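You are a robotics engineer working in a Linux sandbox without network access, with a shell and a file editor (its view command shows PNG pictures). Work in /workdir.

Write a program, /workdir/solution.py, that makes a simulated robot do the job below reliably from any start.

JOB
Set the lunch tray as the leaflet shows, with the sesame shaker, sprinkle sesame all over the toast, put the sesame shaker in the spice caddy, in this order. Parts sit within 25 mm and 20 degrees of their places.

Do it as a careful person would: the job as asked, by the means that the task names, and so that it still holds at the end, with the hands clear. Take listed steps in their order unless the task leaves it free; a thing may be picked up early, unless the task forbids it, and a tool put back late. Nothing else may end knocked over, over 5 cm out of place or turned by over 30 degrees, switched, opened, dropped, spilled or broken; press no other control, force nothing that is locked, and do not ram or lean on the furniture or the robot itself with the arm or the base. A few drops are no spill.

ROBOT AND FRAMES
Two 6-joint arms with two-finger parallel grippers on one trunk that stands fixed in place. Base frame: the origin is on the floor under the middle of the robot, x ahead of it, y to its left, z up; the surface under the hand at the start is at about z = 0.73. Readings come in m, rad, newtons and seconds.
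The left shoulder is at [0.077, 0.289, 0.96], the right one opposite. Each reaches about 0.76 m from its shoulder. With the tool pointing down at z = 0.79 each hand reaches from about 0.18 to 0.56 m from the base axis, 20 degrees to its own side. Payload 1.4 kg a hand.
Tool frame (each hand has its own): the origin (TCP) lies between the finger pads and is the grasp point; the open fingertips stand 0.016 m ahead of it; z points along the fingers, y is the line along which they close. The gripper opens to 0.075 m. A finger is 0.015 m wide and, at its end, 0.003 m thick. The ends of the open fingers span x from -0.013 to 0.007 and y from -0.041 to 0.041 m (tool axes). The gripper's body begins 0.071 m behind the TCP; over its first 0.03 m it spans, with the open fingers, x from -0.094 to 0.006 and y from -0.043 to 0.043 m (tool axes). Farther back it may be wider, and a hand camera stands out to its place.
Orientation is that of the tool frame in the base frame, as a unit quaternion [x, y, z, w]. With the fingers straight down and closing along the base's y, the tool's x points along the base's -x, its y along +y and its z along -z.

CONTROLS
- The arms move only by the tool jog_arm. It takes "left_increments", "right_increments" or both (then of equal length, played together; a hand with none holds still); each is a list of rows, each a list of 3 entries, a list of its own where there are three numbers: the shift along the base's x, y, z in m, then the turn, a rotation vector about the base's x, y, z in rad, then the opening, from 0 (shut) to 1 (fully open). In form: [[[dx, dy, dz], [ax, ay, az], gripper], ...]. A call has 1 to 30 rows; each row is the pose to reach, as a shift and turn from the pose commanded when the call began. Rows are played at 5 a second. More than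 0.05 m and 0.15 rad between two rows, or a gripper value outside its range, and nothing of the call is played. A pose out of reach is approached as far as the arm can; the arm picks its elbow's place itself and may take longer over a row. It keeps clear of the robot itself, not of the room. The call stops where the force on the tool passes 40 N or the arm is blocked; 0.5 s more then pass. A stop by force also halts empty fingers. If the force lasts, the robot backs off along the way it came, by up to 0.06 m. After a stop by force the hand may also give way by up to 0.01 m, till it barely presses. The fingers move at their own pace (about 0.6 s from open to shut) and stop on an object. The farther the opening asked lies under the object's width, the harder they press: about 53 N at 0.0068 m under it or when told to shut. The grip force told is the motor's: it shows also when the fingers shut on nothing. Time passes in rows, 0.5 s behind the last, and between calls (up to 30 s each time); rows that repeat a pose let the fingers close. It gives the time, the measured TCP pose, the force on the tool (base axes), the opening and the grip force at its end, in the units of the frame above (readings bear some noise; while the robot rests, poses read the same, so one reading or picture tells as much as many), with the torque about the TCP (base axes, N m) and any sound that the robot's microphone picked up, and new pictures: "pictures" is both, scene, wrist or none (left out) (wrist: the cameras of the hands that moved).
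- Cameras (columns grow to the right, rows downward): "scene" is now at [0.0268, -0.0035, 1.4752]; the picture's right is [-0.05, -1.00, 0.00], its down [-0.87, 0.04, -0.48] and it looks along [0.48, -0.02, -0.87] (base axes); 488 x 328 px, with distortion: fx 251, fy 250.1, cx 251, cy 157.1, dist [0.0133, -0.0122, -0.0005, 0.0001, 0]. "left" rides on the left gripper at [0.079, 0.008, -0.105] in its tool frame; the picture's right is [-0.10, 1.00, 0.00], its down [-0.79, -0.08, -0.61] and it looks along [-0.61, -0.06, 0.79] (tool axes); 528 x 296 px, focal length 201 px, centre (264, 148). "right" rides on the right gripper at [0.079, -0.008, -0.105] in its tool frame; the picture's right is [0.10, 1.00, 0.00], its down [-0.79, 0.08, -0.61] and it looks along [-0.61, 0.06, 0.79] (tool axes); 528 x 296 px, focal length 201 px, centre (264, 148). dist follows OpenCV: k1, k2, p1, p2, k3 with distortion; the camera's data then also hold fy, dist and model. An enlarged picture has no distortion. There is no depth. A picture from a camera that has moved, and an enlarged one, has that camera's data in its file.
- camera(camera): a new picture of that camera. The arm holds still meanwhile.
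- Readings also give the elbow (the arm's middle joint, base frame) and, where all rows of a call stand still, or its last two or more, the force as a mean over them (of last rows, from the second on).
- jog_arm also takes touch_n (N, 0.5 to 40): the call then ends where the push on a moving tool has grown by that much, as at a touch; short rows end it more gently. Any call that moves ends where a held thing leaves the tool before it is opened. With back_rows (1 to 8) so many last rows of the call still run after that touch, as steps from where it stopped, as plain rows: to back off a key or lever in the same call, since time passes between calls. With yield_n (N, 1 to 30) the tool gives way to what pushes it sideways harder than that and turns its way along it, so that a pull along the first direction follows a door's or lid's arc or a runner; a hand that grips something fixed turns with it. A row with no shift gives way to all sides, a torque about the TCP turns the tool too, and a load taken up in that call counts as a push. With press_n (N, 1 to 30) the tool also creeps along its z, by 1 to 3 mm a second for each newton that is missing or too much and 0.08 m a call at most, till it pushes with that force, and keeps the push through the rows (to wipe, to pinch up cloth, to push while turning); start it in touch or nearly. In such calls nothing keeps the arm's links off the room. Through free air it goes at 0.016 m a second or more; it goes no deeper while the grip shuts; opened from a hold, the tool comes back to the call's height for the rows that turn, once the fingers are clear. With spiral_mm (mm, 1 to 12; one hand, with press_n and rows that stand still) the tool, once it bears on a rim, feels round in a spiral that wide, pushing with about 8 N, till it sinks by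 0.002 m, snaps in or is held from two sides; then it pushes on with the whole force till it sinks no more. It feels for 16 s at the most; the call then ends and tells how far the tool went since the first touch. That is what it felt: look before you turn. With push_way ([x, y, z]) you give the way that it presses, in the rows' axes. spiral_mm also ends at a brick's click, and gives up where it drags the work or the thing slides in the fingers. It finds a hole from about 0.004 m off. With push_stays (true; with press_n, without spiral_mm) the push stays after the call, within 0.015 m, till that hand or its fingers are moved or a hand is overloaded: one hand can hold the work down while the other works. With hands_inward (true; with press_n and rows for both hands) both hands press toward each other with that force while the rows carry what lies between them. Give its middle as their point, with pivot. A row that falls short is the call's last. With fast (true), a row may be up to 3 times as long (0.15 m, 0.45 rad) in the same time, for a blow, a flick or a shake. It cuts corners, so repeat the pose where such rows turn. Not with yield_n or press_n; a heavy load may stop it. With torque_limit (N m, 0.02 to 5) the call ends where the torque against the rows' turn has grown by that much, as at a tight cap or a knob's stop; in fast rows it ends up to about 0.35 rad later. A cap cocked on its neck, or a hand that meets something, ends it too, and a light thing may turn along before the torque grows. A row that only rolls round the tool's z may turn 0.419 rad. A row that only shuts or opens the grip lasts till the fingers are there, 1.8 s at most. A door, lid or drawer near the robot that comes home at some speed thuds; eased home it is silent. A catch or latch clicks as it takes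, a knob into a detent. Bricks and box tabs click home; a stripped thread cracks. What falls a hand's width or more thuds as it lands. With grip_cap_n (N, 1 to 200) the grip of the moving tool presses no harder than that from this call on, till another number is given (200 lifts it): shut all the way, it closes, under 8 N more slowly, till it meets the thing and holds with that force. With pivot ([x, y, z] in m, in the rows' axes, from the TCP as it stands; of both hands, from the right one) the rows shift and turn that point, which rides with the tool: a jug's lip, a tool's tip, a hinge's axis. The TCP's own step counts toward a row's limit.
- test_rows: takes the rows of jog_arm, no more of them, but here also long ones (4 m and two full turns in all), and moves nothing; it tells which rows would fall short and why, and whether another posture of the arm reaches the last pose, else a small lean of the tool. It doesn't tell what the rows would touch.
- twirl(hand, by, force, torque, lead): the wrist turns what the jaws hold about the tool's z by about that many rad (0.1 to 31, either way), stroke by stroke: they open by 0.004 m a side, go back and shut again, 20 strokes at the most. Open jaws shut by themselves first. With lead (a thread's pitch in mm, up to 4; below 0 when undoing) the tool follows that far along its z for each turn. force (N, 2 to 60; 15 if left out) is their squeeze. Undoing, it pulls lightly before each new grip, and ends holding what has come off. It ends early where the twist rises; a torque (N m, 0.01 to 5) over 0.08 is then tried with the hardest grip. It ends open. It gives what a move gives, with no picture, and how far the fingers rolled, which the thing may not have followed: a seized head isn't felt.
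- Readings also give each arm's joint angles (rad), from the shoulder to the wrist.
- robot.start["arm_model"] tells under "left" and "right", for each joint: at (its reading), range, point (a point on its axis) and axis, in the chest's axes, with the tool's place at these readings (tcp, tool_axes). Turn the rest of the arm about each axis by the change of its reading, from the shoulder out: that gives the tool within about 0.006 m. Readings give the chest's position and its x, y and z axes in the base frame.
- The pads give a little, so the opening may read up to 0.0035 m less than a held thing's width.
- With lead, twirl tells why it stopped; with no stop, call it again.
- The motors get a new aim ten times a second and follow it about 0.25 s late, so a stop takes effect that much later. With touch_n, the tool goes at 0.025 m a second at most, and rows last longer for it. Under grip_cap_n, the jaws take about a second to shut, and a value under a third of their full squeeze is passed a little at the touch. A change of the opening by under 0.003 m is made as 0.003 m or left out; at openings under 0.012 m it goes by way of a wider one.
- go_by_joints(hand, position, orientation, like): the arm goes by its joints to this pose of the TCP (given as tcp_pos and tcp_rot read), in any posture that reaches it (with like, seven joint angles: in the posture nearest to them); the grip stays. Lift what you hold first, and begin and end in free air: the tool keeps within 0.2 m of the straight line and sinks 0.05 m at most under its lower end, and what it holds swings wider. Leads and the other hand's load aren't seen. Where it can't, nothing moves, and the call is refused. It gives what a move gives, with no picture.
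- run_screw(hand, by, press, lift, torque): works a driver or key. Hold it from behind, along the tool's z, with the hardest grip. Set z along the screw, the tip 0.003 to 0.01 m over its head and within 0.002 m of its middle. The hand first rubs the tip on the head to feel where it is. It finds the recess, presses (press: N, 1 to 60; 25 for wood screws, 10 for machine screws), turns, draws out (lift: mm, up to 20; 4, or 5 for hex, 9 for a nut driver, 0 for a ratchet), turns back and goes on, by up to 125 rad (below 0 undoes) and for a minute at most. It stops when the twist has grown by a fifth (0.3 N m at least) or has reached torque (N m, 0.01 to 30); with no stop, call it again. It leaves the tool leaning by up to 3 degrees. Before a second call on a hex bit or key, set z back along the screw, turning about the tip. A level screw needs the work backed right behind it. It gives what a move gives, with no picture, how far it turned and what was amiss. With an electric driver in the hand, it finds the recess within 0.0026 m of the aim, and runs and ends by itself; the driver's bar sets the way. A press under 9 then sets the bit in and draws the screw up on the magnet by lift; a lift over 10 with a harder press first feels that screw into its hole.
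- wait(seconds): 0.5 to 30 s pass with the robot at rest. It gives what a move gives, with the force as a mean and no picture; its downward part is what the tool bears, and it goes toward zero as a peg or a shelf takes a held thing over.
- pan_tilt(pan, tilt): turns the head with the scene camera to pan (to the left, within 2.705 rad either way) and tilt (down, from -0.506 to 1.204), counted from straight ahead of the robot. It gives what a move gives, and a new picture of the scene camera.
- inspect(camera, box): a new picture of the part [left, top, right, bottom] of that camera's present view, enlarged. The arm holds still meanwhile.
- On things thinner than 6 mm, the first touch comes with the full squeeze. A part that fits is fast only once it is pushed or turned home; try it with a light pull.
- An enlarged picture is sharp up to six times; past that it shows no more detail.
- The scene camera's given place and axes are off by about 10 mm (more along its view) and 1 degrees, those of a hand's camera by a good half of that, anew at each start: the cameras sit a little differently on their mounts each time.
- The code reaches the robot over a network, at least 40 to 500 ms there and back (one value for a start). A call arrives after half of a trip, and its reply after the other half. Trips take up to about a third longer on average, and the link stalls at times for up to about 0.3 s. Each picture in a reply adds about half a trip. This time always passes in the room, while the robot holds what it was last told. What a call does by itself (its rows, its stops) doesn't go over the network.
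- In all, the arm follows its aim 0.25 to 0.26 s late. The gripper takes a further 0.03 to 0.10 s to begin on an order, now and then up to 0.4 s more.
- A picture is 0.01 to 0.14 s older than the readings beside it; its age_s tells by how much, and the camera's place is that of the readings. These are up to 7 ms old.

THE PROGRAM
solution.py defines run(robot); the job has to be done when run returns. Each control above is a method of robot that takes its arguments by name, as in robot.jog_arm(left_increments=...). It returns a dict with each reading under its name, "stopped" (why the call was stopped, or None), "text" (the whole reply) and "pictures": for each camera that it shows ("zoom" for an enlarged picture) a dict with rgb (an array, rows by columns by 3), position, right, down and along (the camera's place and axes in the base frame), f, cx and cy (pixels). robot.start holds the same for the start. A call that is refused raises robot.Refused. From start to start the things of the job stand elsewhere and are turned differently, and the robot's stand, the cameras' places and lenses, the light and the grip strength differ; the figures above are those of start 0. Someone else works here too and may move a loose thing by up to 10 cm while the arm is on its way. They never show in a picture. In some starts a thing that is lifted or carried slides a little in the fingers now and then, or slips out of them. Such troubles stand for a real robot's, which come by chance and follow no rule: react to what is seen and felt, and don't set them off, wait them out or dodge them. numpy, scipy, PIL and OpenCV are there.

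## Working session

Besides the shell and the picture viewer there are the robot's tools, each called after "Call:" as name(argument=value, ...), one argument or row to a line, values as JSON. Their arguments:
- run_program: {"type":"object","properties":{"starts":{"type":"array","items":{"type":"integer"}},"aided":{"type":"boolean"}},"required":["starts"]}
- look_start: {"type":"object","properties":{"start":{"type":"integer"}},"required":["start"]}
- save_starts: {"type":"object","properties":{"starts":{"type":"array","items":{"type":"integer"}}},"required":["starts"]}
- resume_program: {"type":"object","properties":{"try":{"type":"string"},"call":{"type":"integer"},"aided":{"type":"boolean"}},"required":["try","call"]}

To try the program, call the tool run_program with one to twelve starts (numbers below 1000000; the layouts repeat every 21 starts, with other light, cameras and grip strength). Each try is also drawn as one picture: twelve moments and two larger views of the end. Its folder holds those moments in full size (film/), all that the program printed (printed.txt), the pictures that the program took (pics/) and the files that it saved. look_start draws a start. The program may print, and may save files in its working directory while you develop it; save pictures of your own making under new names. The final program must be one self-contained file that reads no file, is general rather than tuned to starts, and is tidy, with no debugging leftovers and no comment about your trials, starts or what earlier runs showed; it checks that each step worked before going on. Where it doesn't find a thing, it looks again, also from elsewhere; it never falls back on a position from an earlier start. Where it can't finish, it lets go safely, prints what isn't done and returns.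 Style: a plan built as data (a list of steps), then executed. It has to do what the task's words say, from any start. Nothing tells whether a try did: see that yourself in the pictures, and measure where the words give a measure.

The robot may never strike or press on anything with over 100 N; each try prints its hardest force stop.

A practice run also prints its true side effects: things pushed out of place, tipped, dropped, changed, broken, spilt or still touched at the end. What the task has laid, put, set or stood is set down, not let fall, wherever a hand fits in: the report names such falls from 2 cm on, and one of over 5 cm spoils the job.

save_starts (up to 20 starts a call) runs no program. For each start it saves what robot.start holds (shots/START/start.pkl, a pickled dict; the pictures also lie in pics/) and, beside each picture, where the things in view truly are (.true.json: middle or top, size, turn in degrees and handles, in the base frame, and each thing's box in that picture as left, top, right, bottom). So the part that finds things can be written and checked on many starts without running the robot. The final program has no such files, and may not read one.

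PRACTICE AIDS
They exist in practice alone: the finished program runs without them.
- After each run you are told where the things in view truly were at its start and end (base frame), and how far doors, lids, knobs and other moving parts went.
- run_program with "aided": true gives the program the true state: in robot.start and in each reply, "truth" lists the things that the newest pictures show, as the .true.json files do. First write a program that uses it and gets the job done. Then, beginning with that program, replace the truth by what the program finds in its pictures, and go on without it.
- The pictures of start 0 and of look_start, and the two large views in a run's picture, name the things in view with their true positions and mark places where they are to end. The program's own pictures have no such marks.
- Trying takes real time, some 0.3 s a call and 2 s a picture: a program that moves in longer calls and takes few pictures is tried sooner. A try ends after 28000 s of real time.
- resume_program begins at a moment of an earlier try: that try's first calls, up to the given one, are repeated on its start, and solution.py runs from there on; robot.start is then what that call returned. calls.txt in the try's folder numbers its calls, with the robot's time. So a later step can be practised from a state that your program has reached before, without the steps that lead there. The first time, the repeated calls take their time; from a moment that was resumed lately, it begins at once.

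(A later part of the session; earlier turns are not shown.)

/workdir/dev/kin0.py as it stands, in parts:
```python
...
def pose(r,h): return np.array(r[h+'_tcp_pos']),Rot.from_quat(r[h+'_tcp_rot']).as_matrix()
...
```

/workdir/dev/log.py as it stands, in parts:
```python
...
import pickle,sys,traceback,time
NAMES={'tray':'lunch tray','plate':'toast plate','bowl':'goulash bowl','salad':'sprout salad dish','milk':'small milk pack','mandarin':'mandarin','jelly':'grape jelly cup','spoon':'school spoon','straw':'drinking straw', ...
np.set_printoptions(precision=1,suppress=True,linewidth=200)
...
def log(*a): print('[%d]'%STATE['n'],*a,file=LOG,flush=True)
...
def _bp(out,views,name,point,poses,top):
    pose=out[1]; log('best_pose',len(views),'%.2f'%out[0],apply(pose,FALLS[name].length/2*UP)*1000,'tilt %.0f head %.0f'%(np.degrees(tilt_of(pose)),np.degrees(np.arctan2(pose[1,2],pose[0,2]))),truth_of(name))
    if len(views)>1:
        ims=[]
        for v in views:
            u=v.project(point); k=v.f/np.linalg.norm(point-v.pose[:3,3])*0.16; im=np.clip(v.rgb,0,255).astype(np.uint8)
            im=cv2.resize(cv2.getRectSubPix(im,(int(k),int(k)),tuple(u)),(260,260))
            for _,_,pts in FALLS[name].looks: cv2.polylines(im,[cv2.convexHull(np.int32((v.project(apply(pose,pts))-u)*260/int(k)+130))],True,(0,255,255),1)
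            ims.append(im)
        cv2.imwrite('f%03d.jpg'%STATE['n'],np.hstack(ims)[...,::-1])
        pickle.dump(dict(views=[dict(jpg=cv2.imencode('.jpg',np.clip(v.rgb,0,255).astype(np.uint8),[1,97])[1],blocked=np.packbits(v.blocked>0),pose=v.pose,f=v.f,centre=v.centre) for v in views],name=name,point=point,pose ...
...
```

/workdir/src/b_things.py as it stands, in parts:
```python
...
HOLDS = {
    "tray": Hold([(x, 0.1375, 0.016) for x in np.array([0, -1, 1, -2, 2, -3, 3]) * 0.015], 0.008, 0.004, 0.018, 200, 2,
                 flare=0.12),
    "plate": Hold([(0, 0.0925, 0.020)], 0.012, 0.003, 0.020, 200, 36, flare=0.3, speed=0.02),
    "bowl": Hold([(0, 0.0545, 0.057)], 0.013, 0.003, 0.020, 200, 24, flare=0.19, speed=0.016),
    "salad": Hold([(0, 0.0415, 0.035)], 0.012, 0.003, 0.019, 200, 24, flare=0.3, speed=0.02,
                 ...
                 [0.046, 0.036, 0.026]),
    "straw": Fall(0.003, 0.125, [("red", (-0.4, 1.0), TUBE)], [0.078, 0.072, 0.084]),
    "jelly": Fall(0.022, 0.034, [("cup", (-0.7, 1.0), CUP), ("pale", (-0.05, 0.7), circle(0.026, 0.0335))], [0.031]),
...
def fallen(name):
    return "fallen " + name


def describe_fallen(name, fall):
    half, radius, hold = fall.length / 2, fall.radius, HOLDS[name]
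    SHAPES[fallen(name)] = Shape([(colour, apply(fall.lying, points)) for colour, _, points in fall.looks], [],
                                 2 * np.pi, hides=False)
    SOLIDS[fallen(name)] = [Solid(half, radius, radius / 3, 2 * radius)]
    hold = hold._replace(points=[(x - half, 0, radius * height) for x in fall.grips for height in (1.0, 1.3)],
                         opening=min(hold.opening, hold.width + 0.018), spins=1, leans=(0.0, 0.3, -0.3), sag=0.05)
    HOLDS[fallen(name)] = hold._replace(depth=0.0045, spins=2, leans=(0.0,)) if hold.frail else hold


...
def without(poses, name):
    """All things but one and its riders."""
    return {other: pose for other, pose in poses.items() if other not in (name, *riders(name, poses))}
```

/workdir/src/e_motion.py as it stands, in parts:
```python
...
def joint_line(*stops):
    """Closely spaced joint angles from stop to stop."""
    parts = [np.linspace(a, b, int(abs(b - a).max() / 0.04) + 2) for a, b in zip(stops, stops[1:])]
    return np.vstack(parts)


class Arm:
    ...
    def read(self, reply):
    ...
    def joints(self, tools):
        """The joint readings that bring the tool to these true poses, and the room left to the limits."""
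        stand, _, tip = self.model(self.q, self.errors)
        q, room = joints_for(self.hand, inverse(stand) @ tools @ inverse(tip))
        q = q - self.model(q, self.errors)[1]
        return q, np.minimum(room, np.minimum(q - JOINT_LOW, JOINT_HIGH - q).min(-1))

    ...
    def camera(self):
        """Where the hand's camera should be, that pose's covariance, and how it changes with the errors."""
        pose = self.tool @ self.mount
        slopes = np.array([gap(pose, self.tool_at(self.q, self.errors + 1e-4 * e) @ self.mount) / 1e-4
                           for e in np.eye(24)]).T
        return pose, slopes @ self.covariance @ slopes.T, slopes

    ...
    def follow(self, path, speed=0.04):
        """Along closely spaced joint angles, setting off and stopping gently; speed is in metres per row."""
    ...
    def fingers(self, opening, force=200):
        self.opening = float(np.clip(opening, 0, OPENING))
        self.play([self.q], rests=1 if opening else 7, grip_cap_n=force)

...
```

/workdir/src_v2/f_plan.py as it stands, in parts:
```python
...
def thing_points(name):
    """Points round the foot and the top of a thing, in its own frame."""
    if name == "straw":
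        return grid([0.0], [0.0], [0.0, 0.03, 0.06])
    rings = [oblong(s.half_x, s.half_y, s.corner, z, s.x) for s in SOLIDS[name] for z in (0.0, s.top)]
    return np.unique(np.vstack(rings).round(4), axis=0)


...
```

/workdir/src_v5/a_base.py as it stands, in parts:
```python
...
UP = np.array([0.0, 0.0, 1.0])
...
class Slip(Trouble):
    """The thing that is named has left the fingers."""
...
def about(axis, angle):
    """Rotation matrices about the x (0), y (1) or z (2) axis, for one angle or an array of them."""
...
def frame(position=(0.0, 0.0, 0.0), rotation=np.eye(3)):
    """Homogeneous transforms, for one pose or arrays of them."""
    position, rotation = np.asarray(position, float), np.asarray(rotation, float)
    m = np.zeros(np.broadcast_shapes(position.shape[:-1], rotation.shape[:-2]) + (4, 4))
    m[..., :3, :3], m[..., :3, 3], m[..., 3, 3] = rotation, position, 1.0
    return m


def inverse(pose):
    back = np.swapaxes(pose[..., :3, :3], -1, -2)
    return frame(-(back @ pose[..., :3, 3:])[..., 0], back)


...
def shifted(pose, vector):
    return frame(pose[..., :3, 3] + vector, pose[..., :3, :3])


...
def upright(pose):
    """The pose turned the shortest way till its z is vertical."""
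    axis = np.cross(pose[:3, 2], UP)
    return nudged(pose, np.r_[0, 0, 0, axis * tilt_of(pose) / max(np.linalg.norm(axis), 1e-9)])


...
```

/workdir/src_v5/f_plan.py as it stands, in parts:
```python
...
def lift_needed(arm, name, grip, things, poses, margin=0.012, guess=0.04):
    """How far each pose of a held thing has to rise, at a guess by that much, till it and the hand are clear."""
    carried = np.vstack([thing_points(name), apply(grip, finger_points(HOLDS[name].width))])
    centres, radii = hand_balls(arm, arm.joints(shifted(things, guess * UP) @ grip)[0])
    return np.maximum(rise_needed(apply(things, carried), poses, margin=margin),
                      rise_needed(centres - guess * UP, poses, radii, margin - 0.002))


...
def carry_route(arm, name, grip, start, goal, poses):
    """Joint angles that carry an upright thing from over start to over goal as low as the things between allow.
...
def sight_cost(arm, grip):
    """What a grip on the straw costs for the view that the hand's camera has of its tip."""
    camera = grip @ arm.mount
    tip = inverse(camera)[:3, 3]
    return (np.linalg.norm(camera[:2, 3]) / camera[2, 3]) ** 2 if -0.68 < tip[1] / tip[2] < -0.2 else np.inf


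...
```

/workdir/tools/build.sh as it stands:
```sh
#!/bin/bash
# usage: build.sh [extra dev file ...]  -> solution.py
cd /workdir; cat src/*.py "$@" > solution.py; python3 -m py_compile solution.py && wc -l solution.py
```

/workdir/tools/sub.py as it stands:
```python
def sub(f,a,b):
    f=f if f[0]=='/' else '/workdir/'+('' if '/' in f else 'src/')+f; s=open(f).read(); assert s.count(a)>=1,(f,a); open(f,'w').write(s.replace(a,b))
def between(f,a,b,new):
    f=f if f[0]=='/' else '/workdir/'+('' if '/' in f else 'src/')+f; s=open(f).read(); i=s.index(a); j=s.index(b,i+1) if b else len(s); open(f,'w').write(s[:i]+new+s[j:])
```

```bash
cd /workdir; python3 - <<'E'
exec(open('tools/sub.py').read())
sub('f_plan.py','''    return (np.linalg.norm(camera[:2, 3]) / camera[2, 3]) ** 2 if -0.68 < tip[1] / tip[2] < -0.2 else np.inf''','''    slant = np.linalg.norm(camera[:2, 3]) / camera[2, 3]
    return slant ** 2 if 0 < slant < 2.2 and -0.68 < tip[1] / tip[2] < -0.2 else np.inf''')
sub('b_things.py','[0.078, 0.072, 0.084]','[0.078, 0.072, 0.066, 0.098, 0.115]')
sub('b_things.py','''    HOLDS[fallen(name)] = hold._replace(depth=0.0045, spins=2, leans=(0.0,)) if hold.frail else hold''','''    if name == "straw":
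        hold = hold._replace(points=hold.points[::2], depth=0.0045, opening=0.018, spins=2, leans=(0.0,))
    HOLDS[fallen(name)] = hold''')
E
(timeout 550 python3 tools/fal.py straw 0 1 2 3 4 5 6 7 8 9 > /tmp/k1.txt 2>&1 & timeout 550 python3 tools/fal.py milk 0 1 2 3 4 5 6 > /tmp/k2.txt 2>&1; wait); cat /tmp/k1.txt /tmp/k2.txt
```

```text
0 (0.54 -0.24 0.730)  -97 fallen str:r24 fallen str:r33 at milk tilt 57 OK 2s
0 (0.54 -0.18 0.730)   10 milk:r12 fallen str:r33 fallen str:r33 at milk tilt 57 OK 9s
1 (0.62 -0.18 0.730)  -16 milk:r0 fallen str:r33 fallen str:r33 at milk tilt 57 OK 10s
1 (0.54 -0.16 0.730)   50 fallen str:r12 fallen str:r33 at milk tilt 57 OK 2s
2 (0.59 -0.25 0.730)  147 fallen str:r24 fallen str:r33 at milk tilt 57 OK 2s
2 (0.58 -0.22 0.730)  122 fallen str:r33 fallen str:r33 at milk tilt 57 OK 1s
3 (0.54 -0.19 0.730)  -78 fallen str:r33 at milk tilt 57 OK 0s
3 (0.45 -0.11 0.730)  153 fallen str:r12 fallen str:r33 at milk tilt 57 OK 2s
4 (0.49 -0.29 0.730)   17 fallen str:r12 fallen str:r33 at milk tilt 57 OK 1s
4 (0.50 -0.28 0.730)   59 fallen str:r33 at milk tilt 57 OK 0s
5 (0.45 -0.20 0.730)  161 fallen str:r12 fallen str:r33 at milk tilt 57 OK 2s
5 (0.50 -0.15 0.730)   34 fallen str:r24 fallen str:r33 at milk tilt 57 OK 2s
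6 (0.59 -0.17 0.730)   -0 fallen str:r41 fallen str:r33 at milk tilt 57 OK 2s
6 (0.63 -0.04 0.730)  -90  TROUBLE no grip for the fallen straw 4s
7 (0.48 -0.25 0.730) -109 fallen str:r12 fallen str:r33 at milk tilt 57 OK 2s
7 (0.44 -0.31 0.730)   14 fallen str:r0 fallen str:r33 at milk tilt 57 OK 2s
8 (0.50 -0.23 0.730) -149 fallen str:r24 fallen str:r33 at milk tilt 57 OK 2s
8 (0.53 -0.19 0.730)   71 fallen str:r33 at milk tilt 57 OK 0s
9 (0.55 -0.17 0.730) -110  TROUBLE no grip for the fallen straw 9s
9 (0.56 -0.27 0.730)  -60 fallen str:r12 fallen str:r33 at milk tilt 57 OK 2s
0 (0.48 -0.27 0.730)  -97 fallen mil:r33 OK 1s
0 (0.43 -0.27 0.730)  112 fallen mil:r37 OK 1s
1 (0.45 -0.22 0.730)  -34 fallen mil:r0 fallen mil:l49 OK 3s
1 (0.36 -0.43 0.730)   53 fallen mil:r33 OK 1s
2 (0.37 -0.51 0.730)  161 fallen mil:r41 OK 1s
2 (0.44 -0.51 0.730)  -53 fallen mil:r24 fallen mil:r33 OK 4s
3 (0.50 -0.23 0.730)  156 fallen mil:r33 OK 1s
3 (0.64 -0.26 0.730)  109 fallen mil:r29 fallen mil:l33 OK 4s
4 (0.40 -0.42 0.730)   17 fallen mil:r0 fallen mil:r33 OK 3s
4 (0.46 -0.41 0.730) -136 fallen mil:r33 OK 0s
5 (0.36 -0.37 0.730)  161 fallen mil:r37 OK 1s
5 (0.38 -0.29 0.730)  128 fallen mil:r33 OK 1s
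6 (0.49 -0.21 0.730)   74 fallen mil:r0 fallen mil:r33 OK 3s
6 (0.50 -0.19 0.730)  132 fallen mil:r37 OK 1s
```

```bash
cd /workdir; cat > dev/t_drop2.py <<'E'

# ---- dev: drop things on purpose once each, then carry on
import os
RNG=np.random.default_rng(int.from_bytes(os.urandom(4),'little'))
DROP={'milk':1,'straw':1,'jelly':1}
PLAN=PLAN[:7]
_travel=travel
def travel(world,arm,goal):
    n=arm.held
    if DROP.get(n):
        start=shifted(upright(arm.tool@inverse(arm.grip)),-0.012*UP); others=without(world.poses,n)
        way=carry_route(arm,n,arm.grip,start,goal,others)
        if way:
            DROP[n]-=1; arm.follow(joint_line(arm.q,way[1][0]),0.01); k=int(len(way[1])*RNG.uniform(0.3,0.8)); arm.follow(way[1][:k],0.03)
            if n!='straw':
                best=None
                for s in (1,-1):
                    tool=arm.tool@frame(rotation=about(1,s*1.0)); th=tool@inverse(arm.grip)
                    tool=shifted(tool,max(lift_needed(arm,n,arm.grip,th[None],others)[0],0)*UP); q,room=arm.joints(tool)
                    if best is None or room-5*tool[2,3]>best[0]: best=(room-5*tool[2,3],q,tool)
                arm.follow(joint_line(arm.q,arm.joints(shifted(arm.tool,(best[2]-arm.tool)[:3,3]))[0],best[1]),0.02)
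            log('DROP',n); arm.held=None; arm.fingers(arm.width+0.02); raise Slip(n)
    return _travel(world,arm,goal)
E
python3 - <<'E'
exec(open('/workdir/tools/sub.py').read())
sub('dev/log.py',"'fallen straw':'drinking straw'","'fallen straw':'drinking straw','fallen milk':'small milk pack','fallen jelly':'grape jelly cup'")
sub('dev/log.py',"k=v.f/np.linalg.norm(point-v.pose[:3,3])*0.16","k=v.f/np.linalg.norm(point-v.pose[:3,3])*0.17")
E
tools/build.sh dev/log.py dev/t_drop2.py
```

```text
2251 solution.py
```

Call:
run_program(
  starts=[16,11,4,13],
  aided=true,
)

```text
start 16: the program ran to its end; ended at 970 s after 512 calls; force stops 0; side effects: none; picture: runs/049_start16/film.png
truly, at the start (base frame, m): lunch tray middle [0.467, -0.063, 0.738], turned -91.0 degrees; toast plate middle [0.365, 0.304, 0.74], turned -93.0 degrees; goulash bowl middle [0.33, -0.325, 0.758], turned -90.0 degrees; sprout salad dish middle [0.457, -0.323, 0.747], turned -87.0 degrees; small milk pack middle [0.464, -0.48, 0.766], turned -117.0 degrees; mandarin middle [0.334, -0.458, 0.75], turned -141.0 degrees; grape jelly cup middle [0.288, -0.57, 0.747], turned -128.0 degrees; school spoon middle [0.578, -0.461, 0.746], turned -76.0 degrees; drinking straw middle [0.552, -0.312, 0.797], turned -96.0 degrees; sesame shaker middle [0.661, 0.181, 0.773], turned 127.0 degrees; honey toast middle [0.365, 0.303, 0.743]; caddy top [0.611, 0.338, 0.735], turned -94.0 degrees; spoon rest middle [0.576, -0.454, 0.736], turned -76.0 degrees
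truly, at the end (base frame, m): lunch tray middle [0.467, -0.063, 0.738], turned -91.0 degrees; toast plate middle [0.445, 0.006, 0.744], turned -70.0 degrees; goulash bowl middle [0.436, -0.168, 0.762], turned -98.0 degrees; sprout salad dish middle [0.543, -0.086, 0.751], turned -80.0 degrees; small milk pack middle [0.463, -0.302, 0.766], turned -94.0 degrees; mandarin middle [0.334, -0.458, 0.75], turned -141.0 degrees; grape jelly cup middle [0.288, -0.57, 0.747], turned -128.0 degrees; school spoon middle [0.578, -0.461, 0.746], turned -76.0 degrees; drinking straw middle [0.552, -0.312, 0.797], turned -96.0 degrees; sesame shaker middle [0.661, 0.181, 0.773], turned 127.0 degrees; honey toast middle [0.445, 0.003, 0.747]; caddy top [0.611, 0.338, 0.735], turned -94.0 degrees
Trouble: the plate isn't where it was
Trouble: the bowl isn't where it was
Trouble: the fingers didn't close on the bowl
Trouble: the bowl isn't where it was
Trouble: the tray isn't where it was
Trouble: the salad isn't where it was
Trouble: the milk isn't where it was
Trouble: the milk slipped out of the fingers
Trouble: the milk isn't where it was
Trouble: the fallen milk isn't where it was
Trouble: the fallen milk isn't where it was
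Trouble: the fallen milk isn't where it was
Trouble: the fallen milk isn't where it was
Trouble: the fallen milk isn't where it was
~~^^^^^^^^^^^^^
  File "solution.py", line 1951, in stick_in
    arm, goal = bring(world, step, sight_cost)
                ~~~~~^^^^^^^^^^^^^^^^^^^^^^^^^
  File "solution.py", line 1843, in bring
    arm = fetch(world, step.thing, goal, further)
  File "solution.py", line 1786, in fetch
    choice = choose_grip(world.arms, name, world.poses[name], goal(), world.poses, further)
                                                              ~~~~^^
  File "solution.py", line 1840, in goal
    return world.poses[step.anchor] @ frame(step.place)
           ~~~~~~~~~~~^^^^^^^^^^^^^
KeyError: 'milk'

start 11: the program ran to its end; ended at 1219 s after 575 calls; force stops 12, the hardest at 48 N; side effects: ln jelly is still touched; picture: runs/049_start11/film.png
truly, at the start (base frame, m): lunch tray middle [0.414, 0.049, 0.738], turned 178.0 degrees; toast plate middle [0.345, 0.337, 0.74], turned -91.0 degrees; goulash bowl middle [0.31, -0.241, 0.758], turned -109.0 degrees; sprout salad dish middle [0.462, -0.186, 0.747], turned -165.0 degrees; small milk pack middle [0.736, -0.316, 0.766], turned 174.0 degrees; mandarin middle [0.436, -0.348, 0.75], turned -52.0 degrees; grape jelly cup middle [0.357, -0.489, 0.747], turned -91.0 degrees; school spoon middle [0.588, -0.308, 0.746], turned -97.0 degrees; drinking straw middle [0.567, -0.172, 0.797], turned -89.0 degrees; sesame shaker middle [0.502, 0.29, 0.773], turned 179.0 degrees; honey toast middle [0.345, 0.336, 0.743]; caddy top [0.604, 0.408, 0.735], turned 151.0 degrees
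truly, at the end (base frame, m): lunch tray middle [0.414, 0.049, 0.738], turned 178.0 degrees; toast plate middle [0.486, 0.078, 0.744], turned -73.0 degrees; goulash bowl middle [0.306, 0.076, 0.762], turned -110.0 degrees; sprout salad dish middle [0.386, -0.031, 0.751], turned 167.0 degrees; small milk pack middle [0.736, -0.316, 0.766], turned 174.0 degrees; mandarin middle [0.432, -0.345, 0.75], turned -48.0 degrees; grape jelly cup middle [0.325, -0.438, 0.77], turned -144.0 degrees; school spoon middle [0.588, -0.308, 0.746], turned -97.0 degrees; drinking straw middle [0.567, -0.172, 0.797], turned -89.0 degrees; sesame shaker middle [0.502, 0.29, 0.773], turned 179.0 degrees; honey toast middle [0.486, 0.076, 0.747]; caddy top [0.604, 0.408, 0.735], turned 151.0 degrees; spoon rest middle [0.589, -0.3, 0.736], turned -97.0 degrees; straw holder middle [0.566, -0.171, 0.747], turned -89.0 degrees
t arm was stopped: stopped in row 4 (right hand): the force on the tool passed its limit at 42 N (the readings are from after the stop); the commanded pose is now the measured one
Trouble: the right arm was stopped: stopped in row 4 (right hand): the force on the tool passed its limit at 41 N (the readings are from after the stop); the commanded pose is now the measured one
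Trouble: the right arm was stopped: stopped in row 4 (right hand): the force on the tool passed its limit at 42 N (the readings are from after the stop); the commanded pose is now the measured one
Trouble: the right arm was stopped: stopped in row 4 (right hand): the force on the tool passed its limit at 42 N (the readings are from after the stop); the commanded pose is now the measured one
Trouble: the right arm was stopped: stopped in row 4 (right hand): the force on the tool passed its limit at 42 N (the readings are from after the stop); the commanded pose is now the measured one
Trouble: the fingers didn't close on the mandarin
Trouble: the right arm was stopped: out of reach
Trouble: the jelly isn't where it was
Trouble: the right arm was stopped: stopped in row 7 (right hand): the force on the tool passed its limit at 44 N (the readings are from after the stop); the commanded pose is now the measured one
Trouble: the jelly isn't where it was
Trouble: the jelly slipped out of the fingers
Trouble: the right arm was stopped: stopped in row 4 (right hand): the force on the tool passed its limit at 41 N (the readings are from after the stop); the commanded pose is now the measured one
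Trouble: the right arm was stopped: stopped in row 8 (right hand): the force on the tool passed its limit at 40 N (the readings are from after the stop); the commanded pose is now the measured one
Trouble: the right arm was stopped: stopped in row 4 (right hand): the force on the tool passed its limit at 40 N (the readings are from after the stop); the commanded pose is now the measured one
Trouble: the right arm was stopped: stopped in row 6 (right hand): the force on the tool passed its limit at 47 N (the readings are from after the stop); the commanded pose is now the measured one
Trouble: the right arm was stopped: stopped in row 5 (right hand): the force on the tool passed its limit at 48 N (the readings are from after the stop); the commanded pose is now the measured one
Not done: set_thing milk, tray
Not done: stick_in straw, milk
Not done: set_thing mandarin, tray
Not done: set_thing jelly, tray

start 4: the program ran to its end; ended at 1749 s after 842 calls; force stops 0; side effects: none; picture: runs/049_start4/film.png
truly, at the start (base frame, m): lunch tray middle [0.389, -0.055, 0.738], turned -88.0 degrees; toast plate middle [0.355, 0.279, 0.74], turned -99.0 degrees; goulash bowl middle [0.324, -0.332, 0.758], turned -69.0 degrees; sprout salad dish middle [0.461, -0.328, 0.747], turned -88.0 degrees; small milk pack middle [0.447, -0.452, 0.766], turned 172.0 degrees; mandarin middle [0.352, -0.597, 0.75], turned 27.0 degrees; grape jelly cup middle [0.609, -0.509, 0.747], turned -65.0 degrees; school spoon middle [0.528, -0.474, 0.746], turned -100.0 degrees; drinking straw middle [0.546, -0.314, 0.797], turned -84.0 degrees; sesame shaker middle [0.599, 0.219, 0.773], turned 116.0 degrees; honey toast middle [0.356, 0.279, 0.743]; caddy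 top [0.605, 0.329, 0.735], turned -66.0 degrees; spoon rest middle [0.529, -0.466, 0.736], turned -100.0 degrees; straw holder middle [0.545, -0.314, 0.747], turned -84.0 degrees
truly, at the end (base frame, m): lunch tray middle [0.389, -0.055, 0.738], turned -88.0 degrees; toast plate middle [0.353, 0.013, 0.744], turned -106.0 degrees; goulash bowl middle [0.366, -0.16, 0.762], turned -64.0 degrees; sprout salad dish middle [0.475, -0.075, 0.751], turned -150.0 degrees; small milk pack middle [0.483, -0.184, 0.77], turned -178.0 degrees; mandarin middle [0.481, 0.08, 0.754], turned 30.0 degrees; grape jelly cup middle [0.476, -0.06, 0.773], turned 81.0 degrees; school spoon middle [0.528, -0.474, 0.746], turned -100.0 degrees; drinking straw middle [0.483, -0.183, 0.799], turned -72.0 degrees; sesame shaker middle [0.599, 0.219, 0.773], turned 116.0 degrees; honey toast middle [0.353, 0.012, 0.747]; caddy top [0.605, 0.329, 0.735], turned -66.0 degrees
Trouble: the milk slipped out of the fingers
Trouble: the straw slipped out of the fingers
Trouble: the jelly slipped out of the fingers
Trouble: the salad isn't where it was
Trouble: the fingers didn't close on the salad
Trouble: the fingers didn't close on the jelly
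Trouble: the fingers didn't close on the salad
Trouble: the fingers didn't close on the salad
Trouble: the jelly isn't where it was
Trouble: no grip for the fallen jelly
Trouble: no grip for the fallen jelly
Trouble: no grip for the fallen jelly
Trouble: no grip for the fallen jelly
Trouble: the jelly isn't where it was
Not done: set_thing salad, tray
Not done: set_thing jelly, tray

start 13: the program ran to its end; ended at 750 s after 385 calls; force stops 0; side effects: ln straw is still touched; picture: runs/049_start13/film.png
truly, at the start (base frame, m): lunch tray middle [0.414, -0.006, 0.738], turned -83.0 degrees; toast plate middle [0.292, 0.313, 0.74], turned -90.0 degrees; goulash bowl middle [0.281, -0.298, 0.758], turned -85.0 degrees; sprout salad dish middle [0.415, -0.265, 0.747], turned -90.0 degrees; small milk pack middle [0.311, -0.498, 0.766], turned 139.0 degrees; mandarin middle [0.213, -0.501, 0.75], turned -58.0 degrees; grape jelly cup middle [0.675, -0.297, 0.747], turned 125.0 degrees; school spoon middle [0.439, -0.431, 0.746], turned -83.0 degrees; drinking straw middle [0.534, -0.264, 0.797], turned -61.0 degrees; sesame shaker middle [0.573, 0.237, 0.773], turned -110.0 degrees; honey toast middle [0.292, 0.313, 0.743]; caddy top [0.528, 0.344, 0.735], turned -94.0 degrees; straw holder middle [0.534, -0.264, 0.747], turned -61.0 degrees; spoon rest middle [0.438, -0.423, 0.736], turned -83.0 degrees
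truly, at the end (base frame, m): lunch tray middle [0.41, -0.003, 0.738], turned -84.0 degrees; toast plate middle [0.369, 0.062, 0.744], turned -104.0 degrees; goulash bowl middle [0.396, -0.112, 0.762], turned -80.0 degrees; sprout salad dish middle [0.499, -0.014, 0.751], turned -95.0 degrees; small milk pack middle [0.507, -0.127, 0.77], turned -174.0 degrees; mandarin middle [0.488, 0.139, 0.754], turned -53.0 degrees; grape jelly cup middle [0.477, -0.077, 0.752], turned 86.0 degrees; school spoon middle [0.439, -0.431, 0.746], turned -83.0 degrees; drinking straw middle [0.506, -0.127, 0.8], turned 99.0 degrees; sesame shaker middle [0.573, 0.237, 0.773], turned -110.0 degrees; honey toast middle [0.369, 0.061, 0.747]; caddy top [0.528, 0.344, 0.735], turned -94.0 degrees; straw holder middle [0.533, -0.263, 0.747], turned -61.0 degrees; school lunch leaflet middle [0.732, 0.047, 0.863], turned -95.0 degrees; spoon rest middle [0.438, -0.423, 0.736], turned -83.0 degrees; spice caddy middle [0.528, 0.344, 0.741], turned -94.0 degrees
Trouble: the milk slipped out of the fingers
Trouble: the straw slipped out of the fingers
Trouble: the jelly slipped out of the fingers
Trouble: no clear way for the hand
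Trouble: the jelly isn't found
Trouble: no clear way for the hand
Trouble: the jelly isn't found
Trouble: no clear way for the hand
Trouble: the jelly isn't found
Trouble: no clear way for the hand
Trouble: the jelly isn't found
Trouble: no clear way for the hand
Trouble: the jelly isn't found
Trouble: no clear way for the hand
Trouble: the jelly isn't found
Trouble: no clear way for the hand
Trouble: the jelly isn't found
Trouble: no clear way for the hand
Trouble: no clear way for the hand
Not done: set_thing jelly, tray
```

```bash
cd /workdir; for s in 16 11; do echo == $s; grep -E "mount|look|TROUBLE|TAKE|  ! " runs/049_start$s/log.txt | cut -d'|' -f1 | cut -c1-170 | awk -v s=$s '(s==16 && NR<22) || (s==11 && (NR<6 || (NR>28 && NR<52)))'; done; grep -E "mount" -A3 runs/048_start11/log.txt | cut -c1-150 | tail -4
```

```text
== 16
[13] mount None
[14] look l None d [ -1   3  -4  -5  60 -32] tra 0.96/45 bow 0.31/13 mil 1.00/11 sal 0.95/43 spo 0.97/34 str 0.77/35 cad 0.84/25 
[16] mount None
[17] look l None d [ 3 -4  2 -6 -9 -3] tra 0.96/53 bow 0.86/35 jel 0.32/31 man 1.00/7 spo 1.00/25 str 0.73/22 
[19] mount [-22.7  10.9  33.5  21.9  -0.4 -46.2]
[20] look l None d [-3  3  1 19  9 -2] tra 0.53/47 pla 0.36/66 sha 0.00/16 
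[22] TAKE plate left tilt 17 at [-33.   87.7  23.8] cock [0.0, 0.0, 0.0] cost 0.5 cpu 5
[24] TROUBLE the plate isn't where it was
[24] look l plate d [0 0 0 0 0 0] tra 0.44/50 pla 0.28/58 sha 0.00/16 cad 0.18/11 
[31] TAKE plate left tilt 17 at [-33.   87.7  23.8] cock [0.0, 0.0, 0.0] cost 0.5 cpu 7
[33] look l plate d [  1  -8   5 -22 -33   7] tra 0.38/50 pla 0.25/60 sha 0.00/16 cad 0.00/10 
[35] look l plate d [2 0 0 0 2 2] tra 0.03/33 pla 0.03/38 sha 0.00/11 
[42] look l None d [ 0 -1 -2 -1  7 -2] tra 0.15/27 sha 0.00/16 pla 0.09/32 
[46] look l None d [ 0  0  0  0  1 -1] tra 0.12/25 sha 0.00/16 pla 0.03/30 
[49] look l tray d [-2  1  0  3  2 -1] tra 0.31/29 pla 0.23/30 
[51] look l tray d [-1  0  0  0  0 -1] tra 0.27/33 pla 0.32/31 
[68] mount None
[69] look r None d [  5 -22  -5  11  86 -47] tra 0.89/44 pla 0.98/41 bow 0.80/30 mil 1.00/21 sal 0.96/46 spo 1.00/43 str 0.12/8 sha 0.80/10 cad 0.96/24 
[71] mount [-25.1  13.   38.2  -3.4  -0.4   0.1]
[72] look r None d [  6   1   3  -1 -31   2] tra 0.55/51 pla 0.10/41 sha 0.06/16 cad 0.63/19 
[74] look r None d [-2  4 -1  6  3 11] tra 0.43/47 pla 0.39/59 bow 0.03/36 mil 0.00/17 man 0.00/4 sal 0.19/27 spo 0.00/4 str 0.00/30 
== 11
[12] mount [ 3.3 -1.   0.  -1.3  0.6  2.6]
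[13] look l None d [  3 -14   3  13 -22 -22] tra 1.00/44 pla 1.00/39 bow 0.47/15 mil 1.00/8 man 1.00/7 sal 0.95/38 spo 0.95/40 str 0.65/23 sha 0.62/16 cad 0.51/37 
[15] look l None d [ 1  1 -1  3  4  2] tra 0.96/51 bow 0.93/27 mil 0.23/35 sal 0.91/11 spo 0.93/30 str 0.73/22 
[17] look l None d [-1  0  0 -3  3  0] tra 0.97/64 pla 1.00/41 sha 0.75/4 cad 0.25/8 
[19] TAKE plate left tilt 17 at [-33.   87.7  23.8] cock [0.0, 0.0, 0.0] cost 0.5 cpu 5
[129] TAKE salad left tilt 17 at [-41.   12.   38.8] cock [0.0, 0.0, 0.0] cost 0.2 cpu 12
[132] look l salad d [ 0  0  0  1 -5  3] tra 0.76/42 pla 1.00/22 bow 1.00/50 mil 0.43/46 man 0.75/4 sal 0.91/43 spo 0.94/34 str 0.75/32 
[134] look l salad d [-1 -1  0  0 -1 -3] tra 0.86/35 pla 1.00/33 bow 1.00/64 mil 0.21/14 sal 0.71/55 spo 0.97/36 str 0.72/50 
[143] look l None d [ 0  1 -1  3  3  1] tra 0.93/28 pla 1.00/45 bow 1.00/64 mil 0.25/16 man 1.00/5 spo 1.00/36 str 0.73/52 sal 1.00/49 
[145] look l None d [ 0  0  0 -1  0  0] tra 0.94/35 pla 1.00/48 bow 1.00/61 mil 0.07/42 man 1.00/4 spo 0.97/35 str 0.76/50 sal 1.00/49 
[148] look l tray d [ 0  0  0  0 -1  1] tra 0.94/31 pla 1.00/40 bow 1.00/65 mil 0.29/24 man 0.91/11 spo 1.00/36 str 0.74/50 sal 0.98/49 
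[152] look l tray d [ 0 -1  0 -1  0 -3] tra 1.00/31 pla 1.00/38 bow 1.00/65 mil 0.52/23 man 0.92/13 spo 0.95/37 str 0.73/48 sal 0.98/49 
[166] TROUBLE no grip for the milk
[172] TROUBLE no grip for the milk
[178] TROUBLE no grip for the milk
[184] TROUBLE no grip for the milk
[190] TROUBLE no grip for the milk
[196] TROUBLE no grip for the milk
[202] TROUBLE no grip for the milk
[208] TROUBLE no grip for the milk
[214] TROUBLE no grip for the straw
[220] TROUBLE no grip for the straw
[226] TROUBLE no grip for the straw
[232] TROUBLE no grip for the straw
[238] TROUBLE no grip for the straw
[244] TROUBLE no grip for the straw
[250] TROUBLE no grip for the straw
[256] TROUBLE no grip for the straw
[60] mount [ 4.9 -0.4  0.8 -0.7  1.   1.2]
[61] look r None d [ 5  0  0 -5 -9 -4] tra 0.90/48 pla 1.00/63 sha 0.94/16 cad 0.61/18 | 
[63] look r None d [ 2  0  0 -5  2  4] tra 1.00/48 pla 1.00/39 bow 0.82/61 mil 0.26/34 jel 0.42/36 man 1.00/17 sal 0.96/23 spo 0.80/5 str 0.64/25 | 
[65] TAKE bowl right tilt 11 at [ 38.2 -39.6  59.9] cock [0.0, 0.0, 0.0] cost 0.2 cpu 8
```

```bash
cd /workdir; ls; wc -l src/*.py
```

```text
__pycache__
dev
pics
runs
shots
solution.py
src
src_v1
src_v2
src_v3
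src_v4
src_v5
start0
tools
   140 src/a_base.py
   229 src/b_things.py
   339 src/c_vision.py
    89 src/d_arm.py
   159 src/e_motion.py
   416 src/f_plan.py
   281 src/g_world.py
   445 src/h_job.py
  2098 total
```

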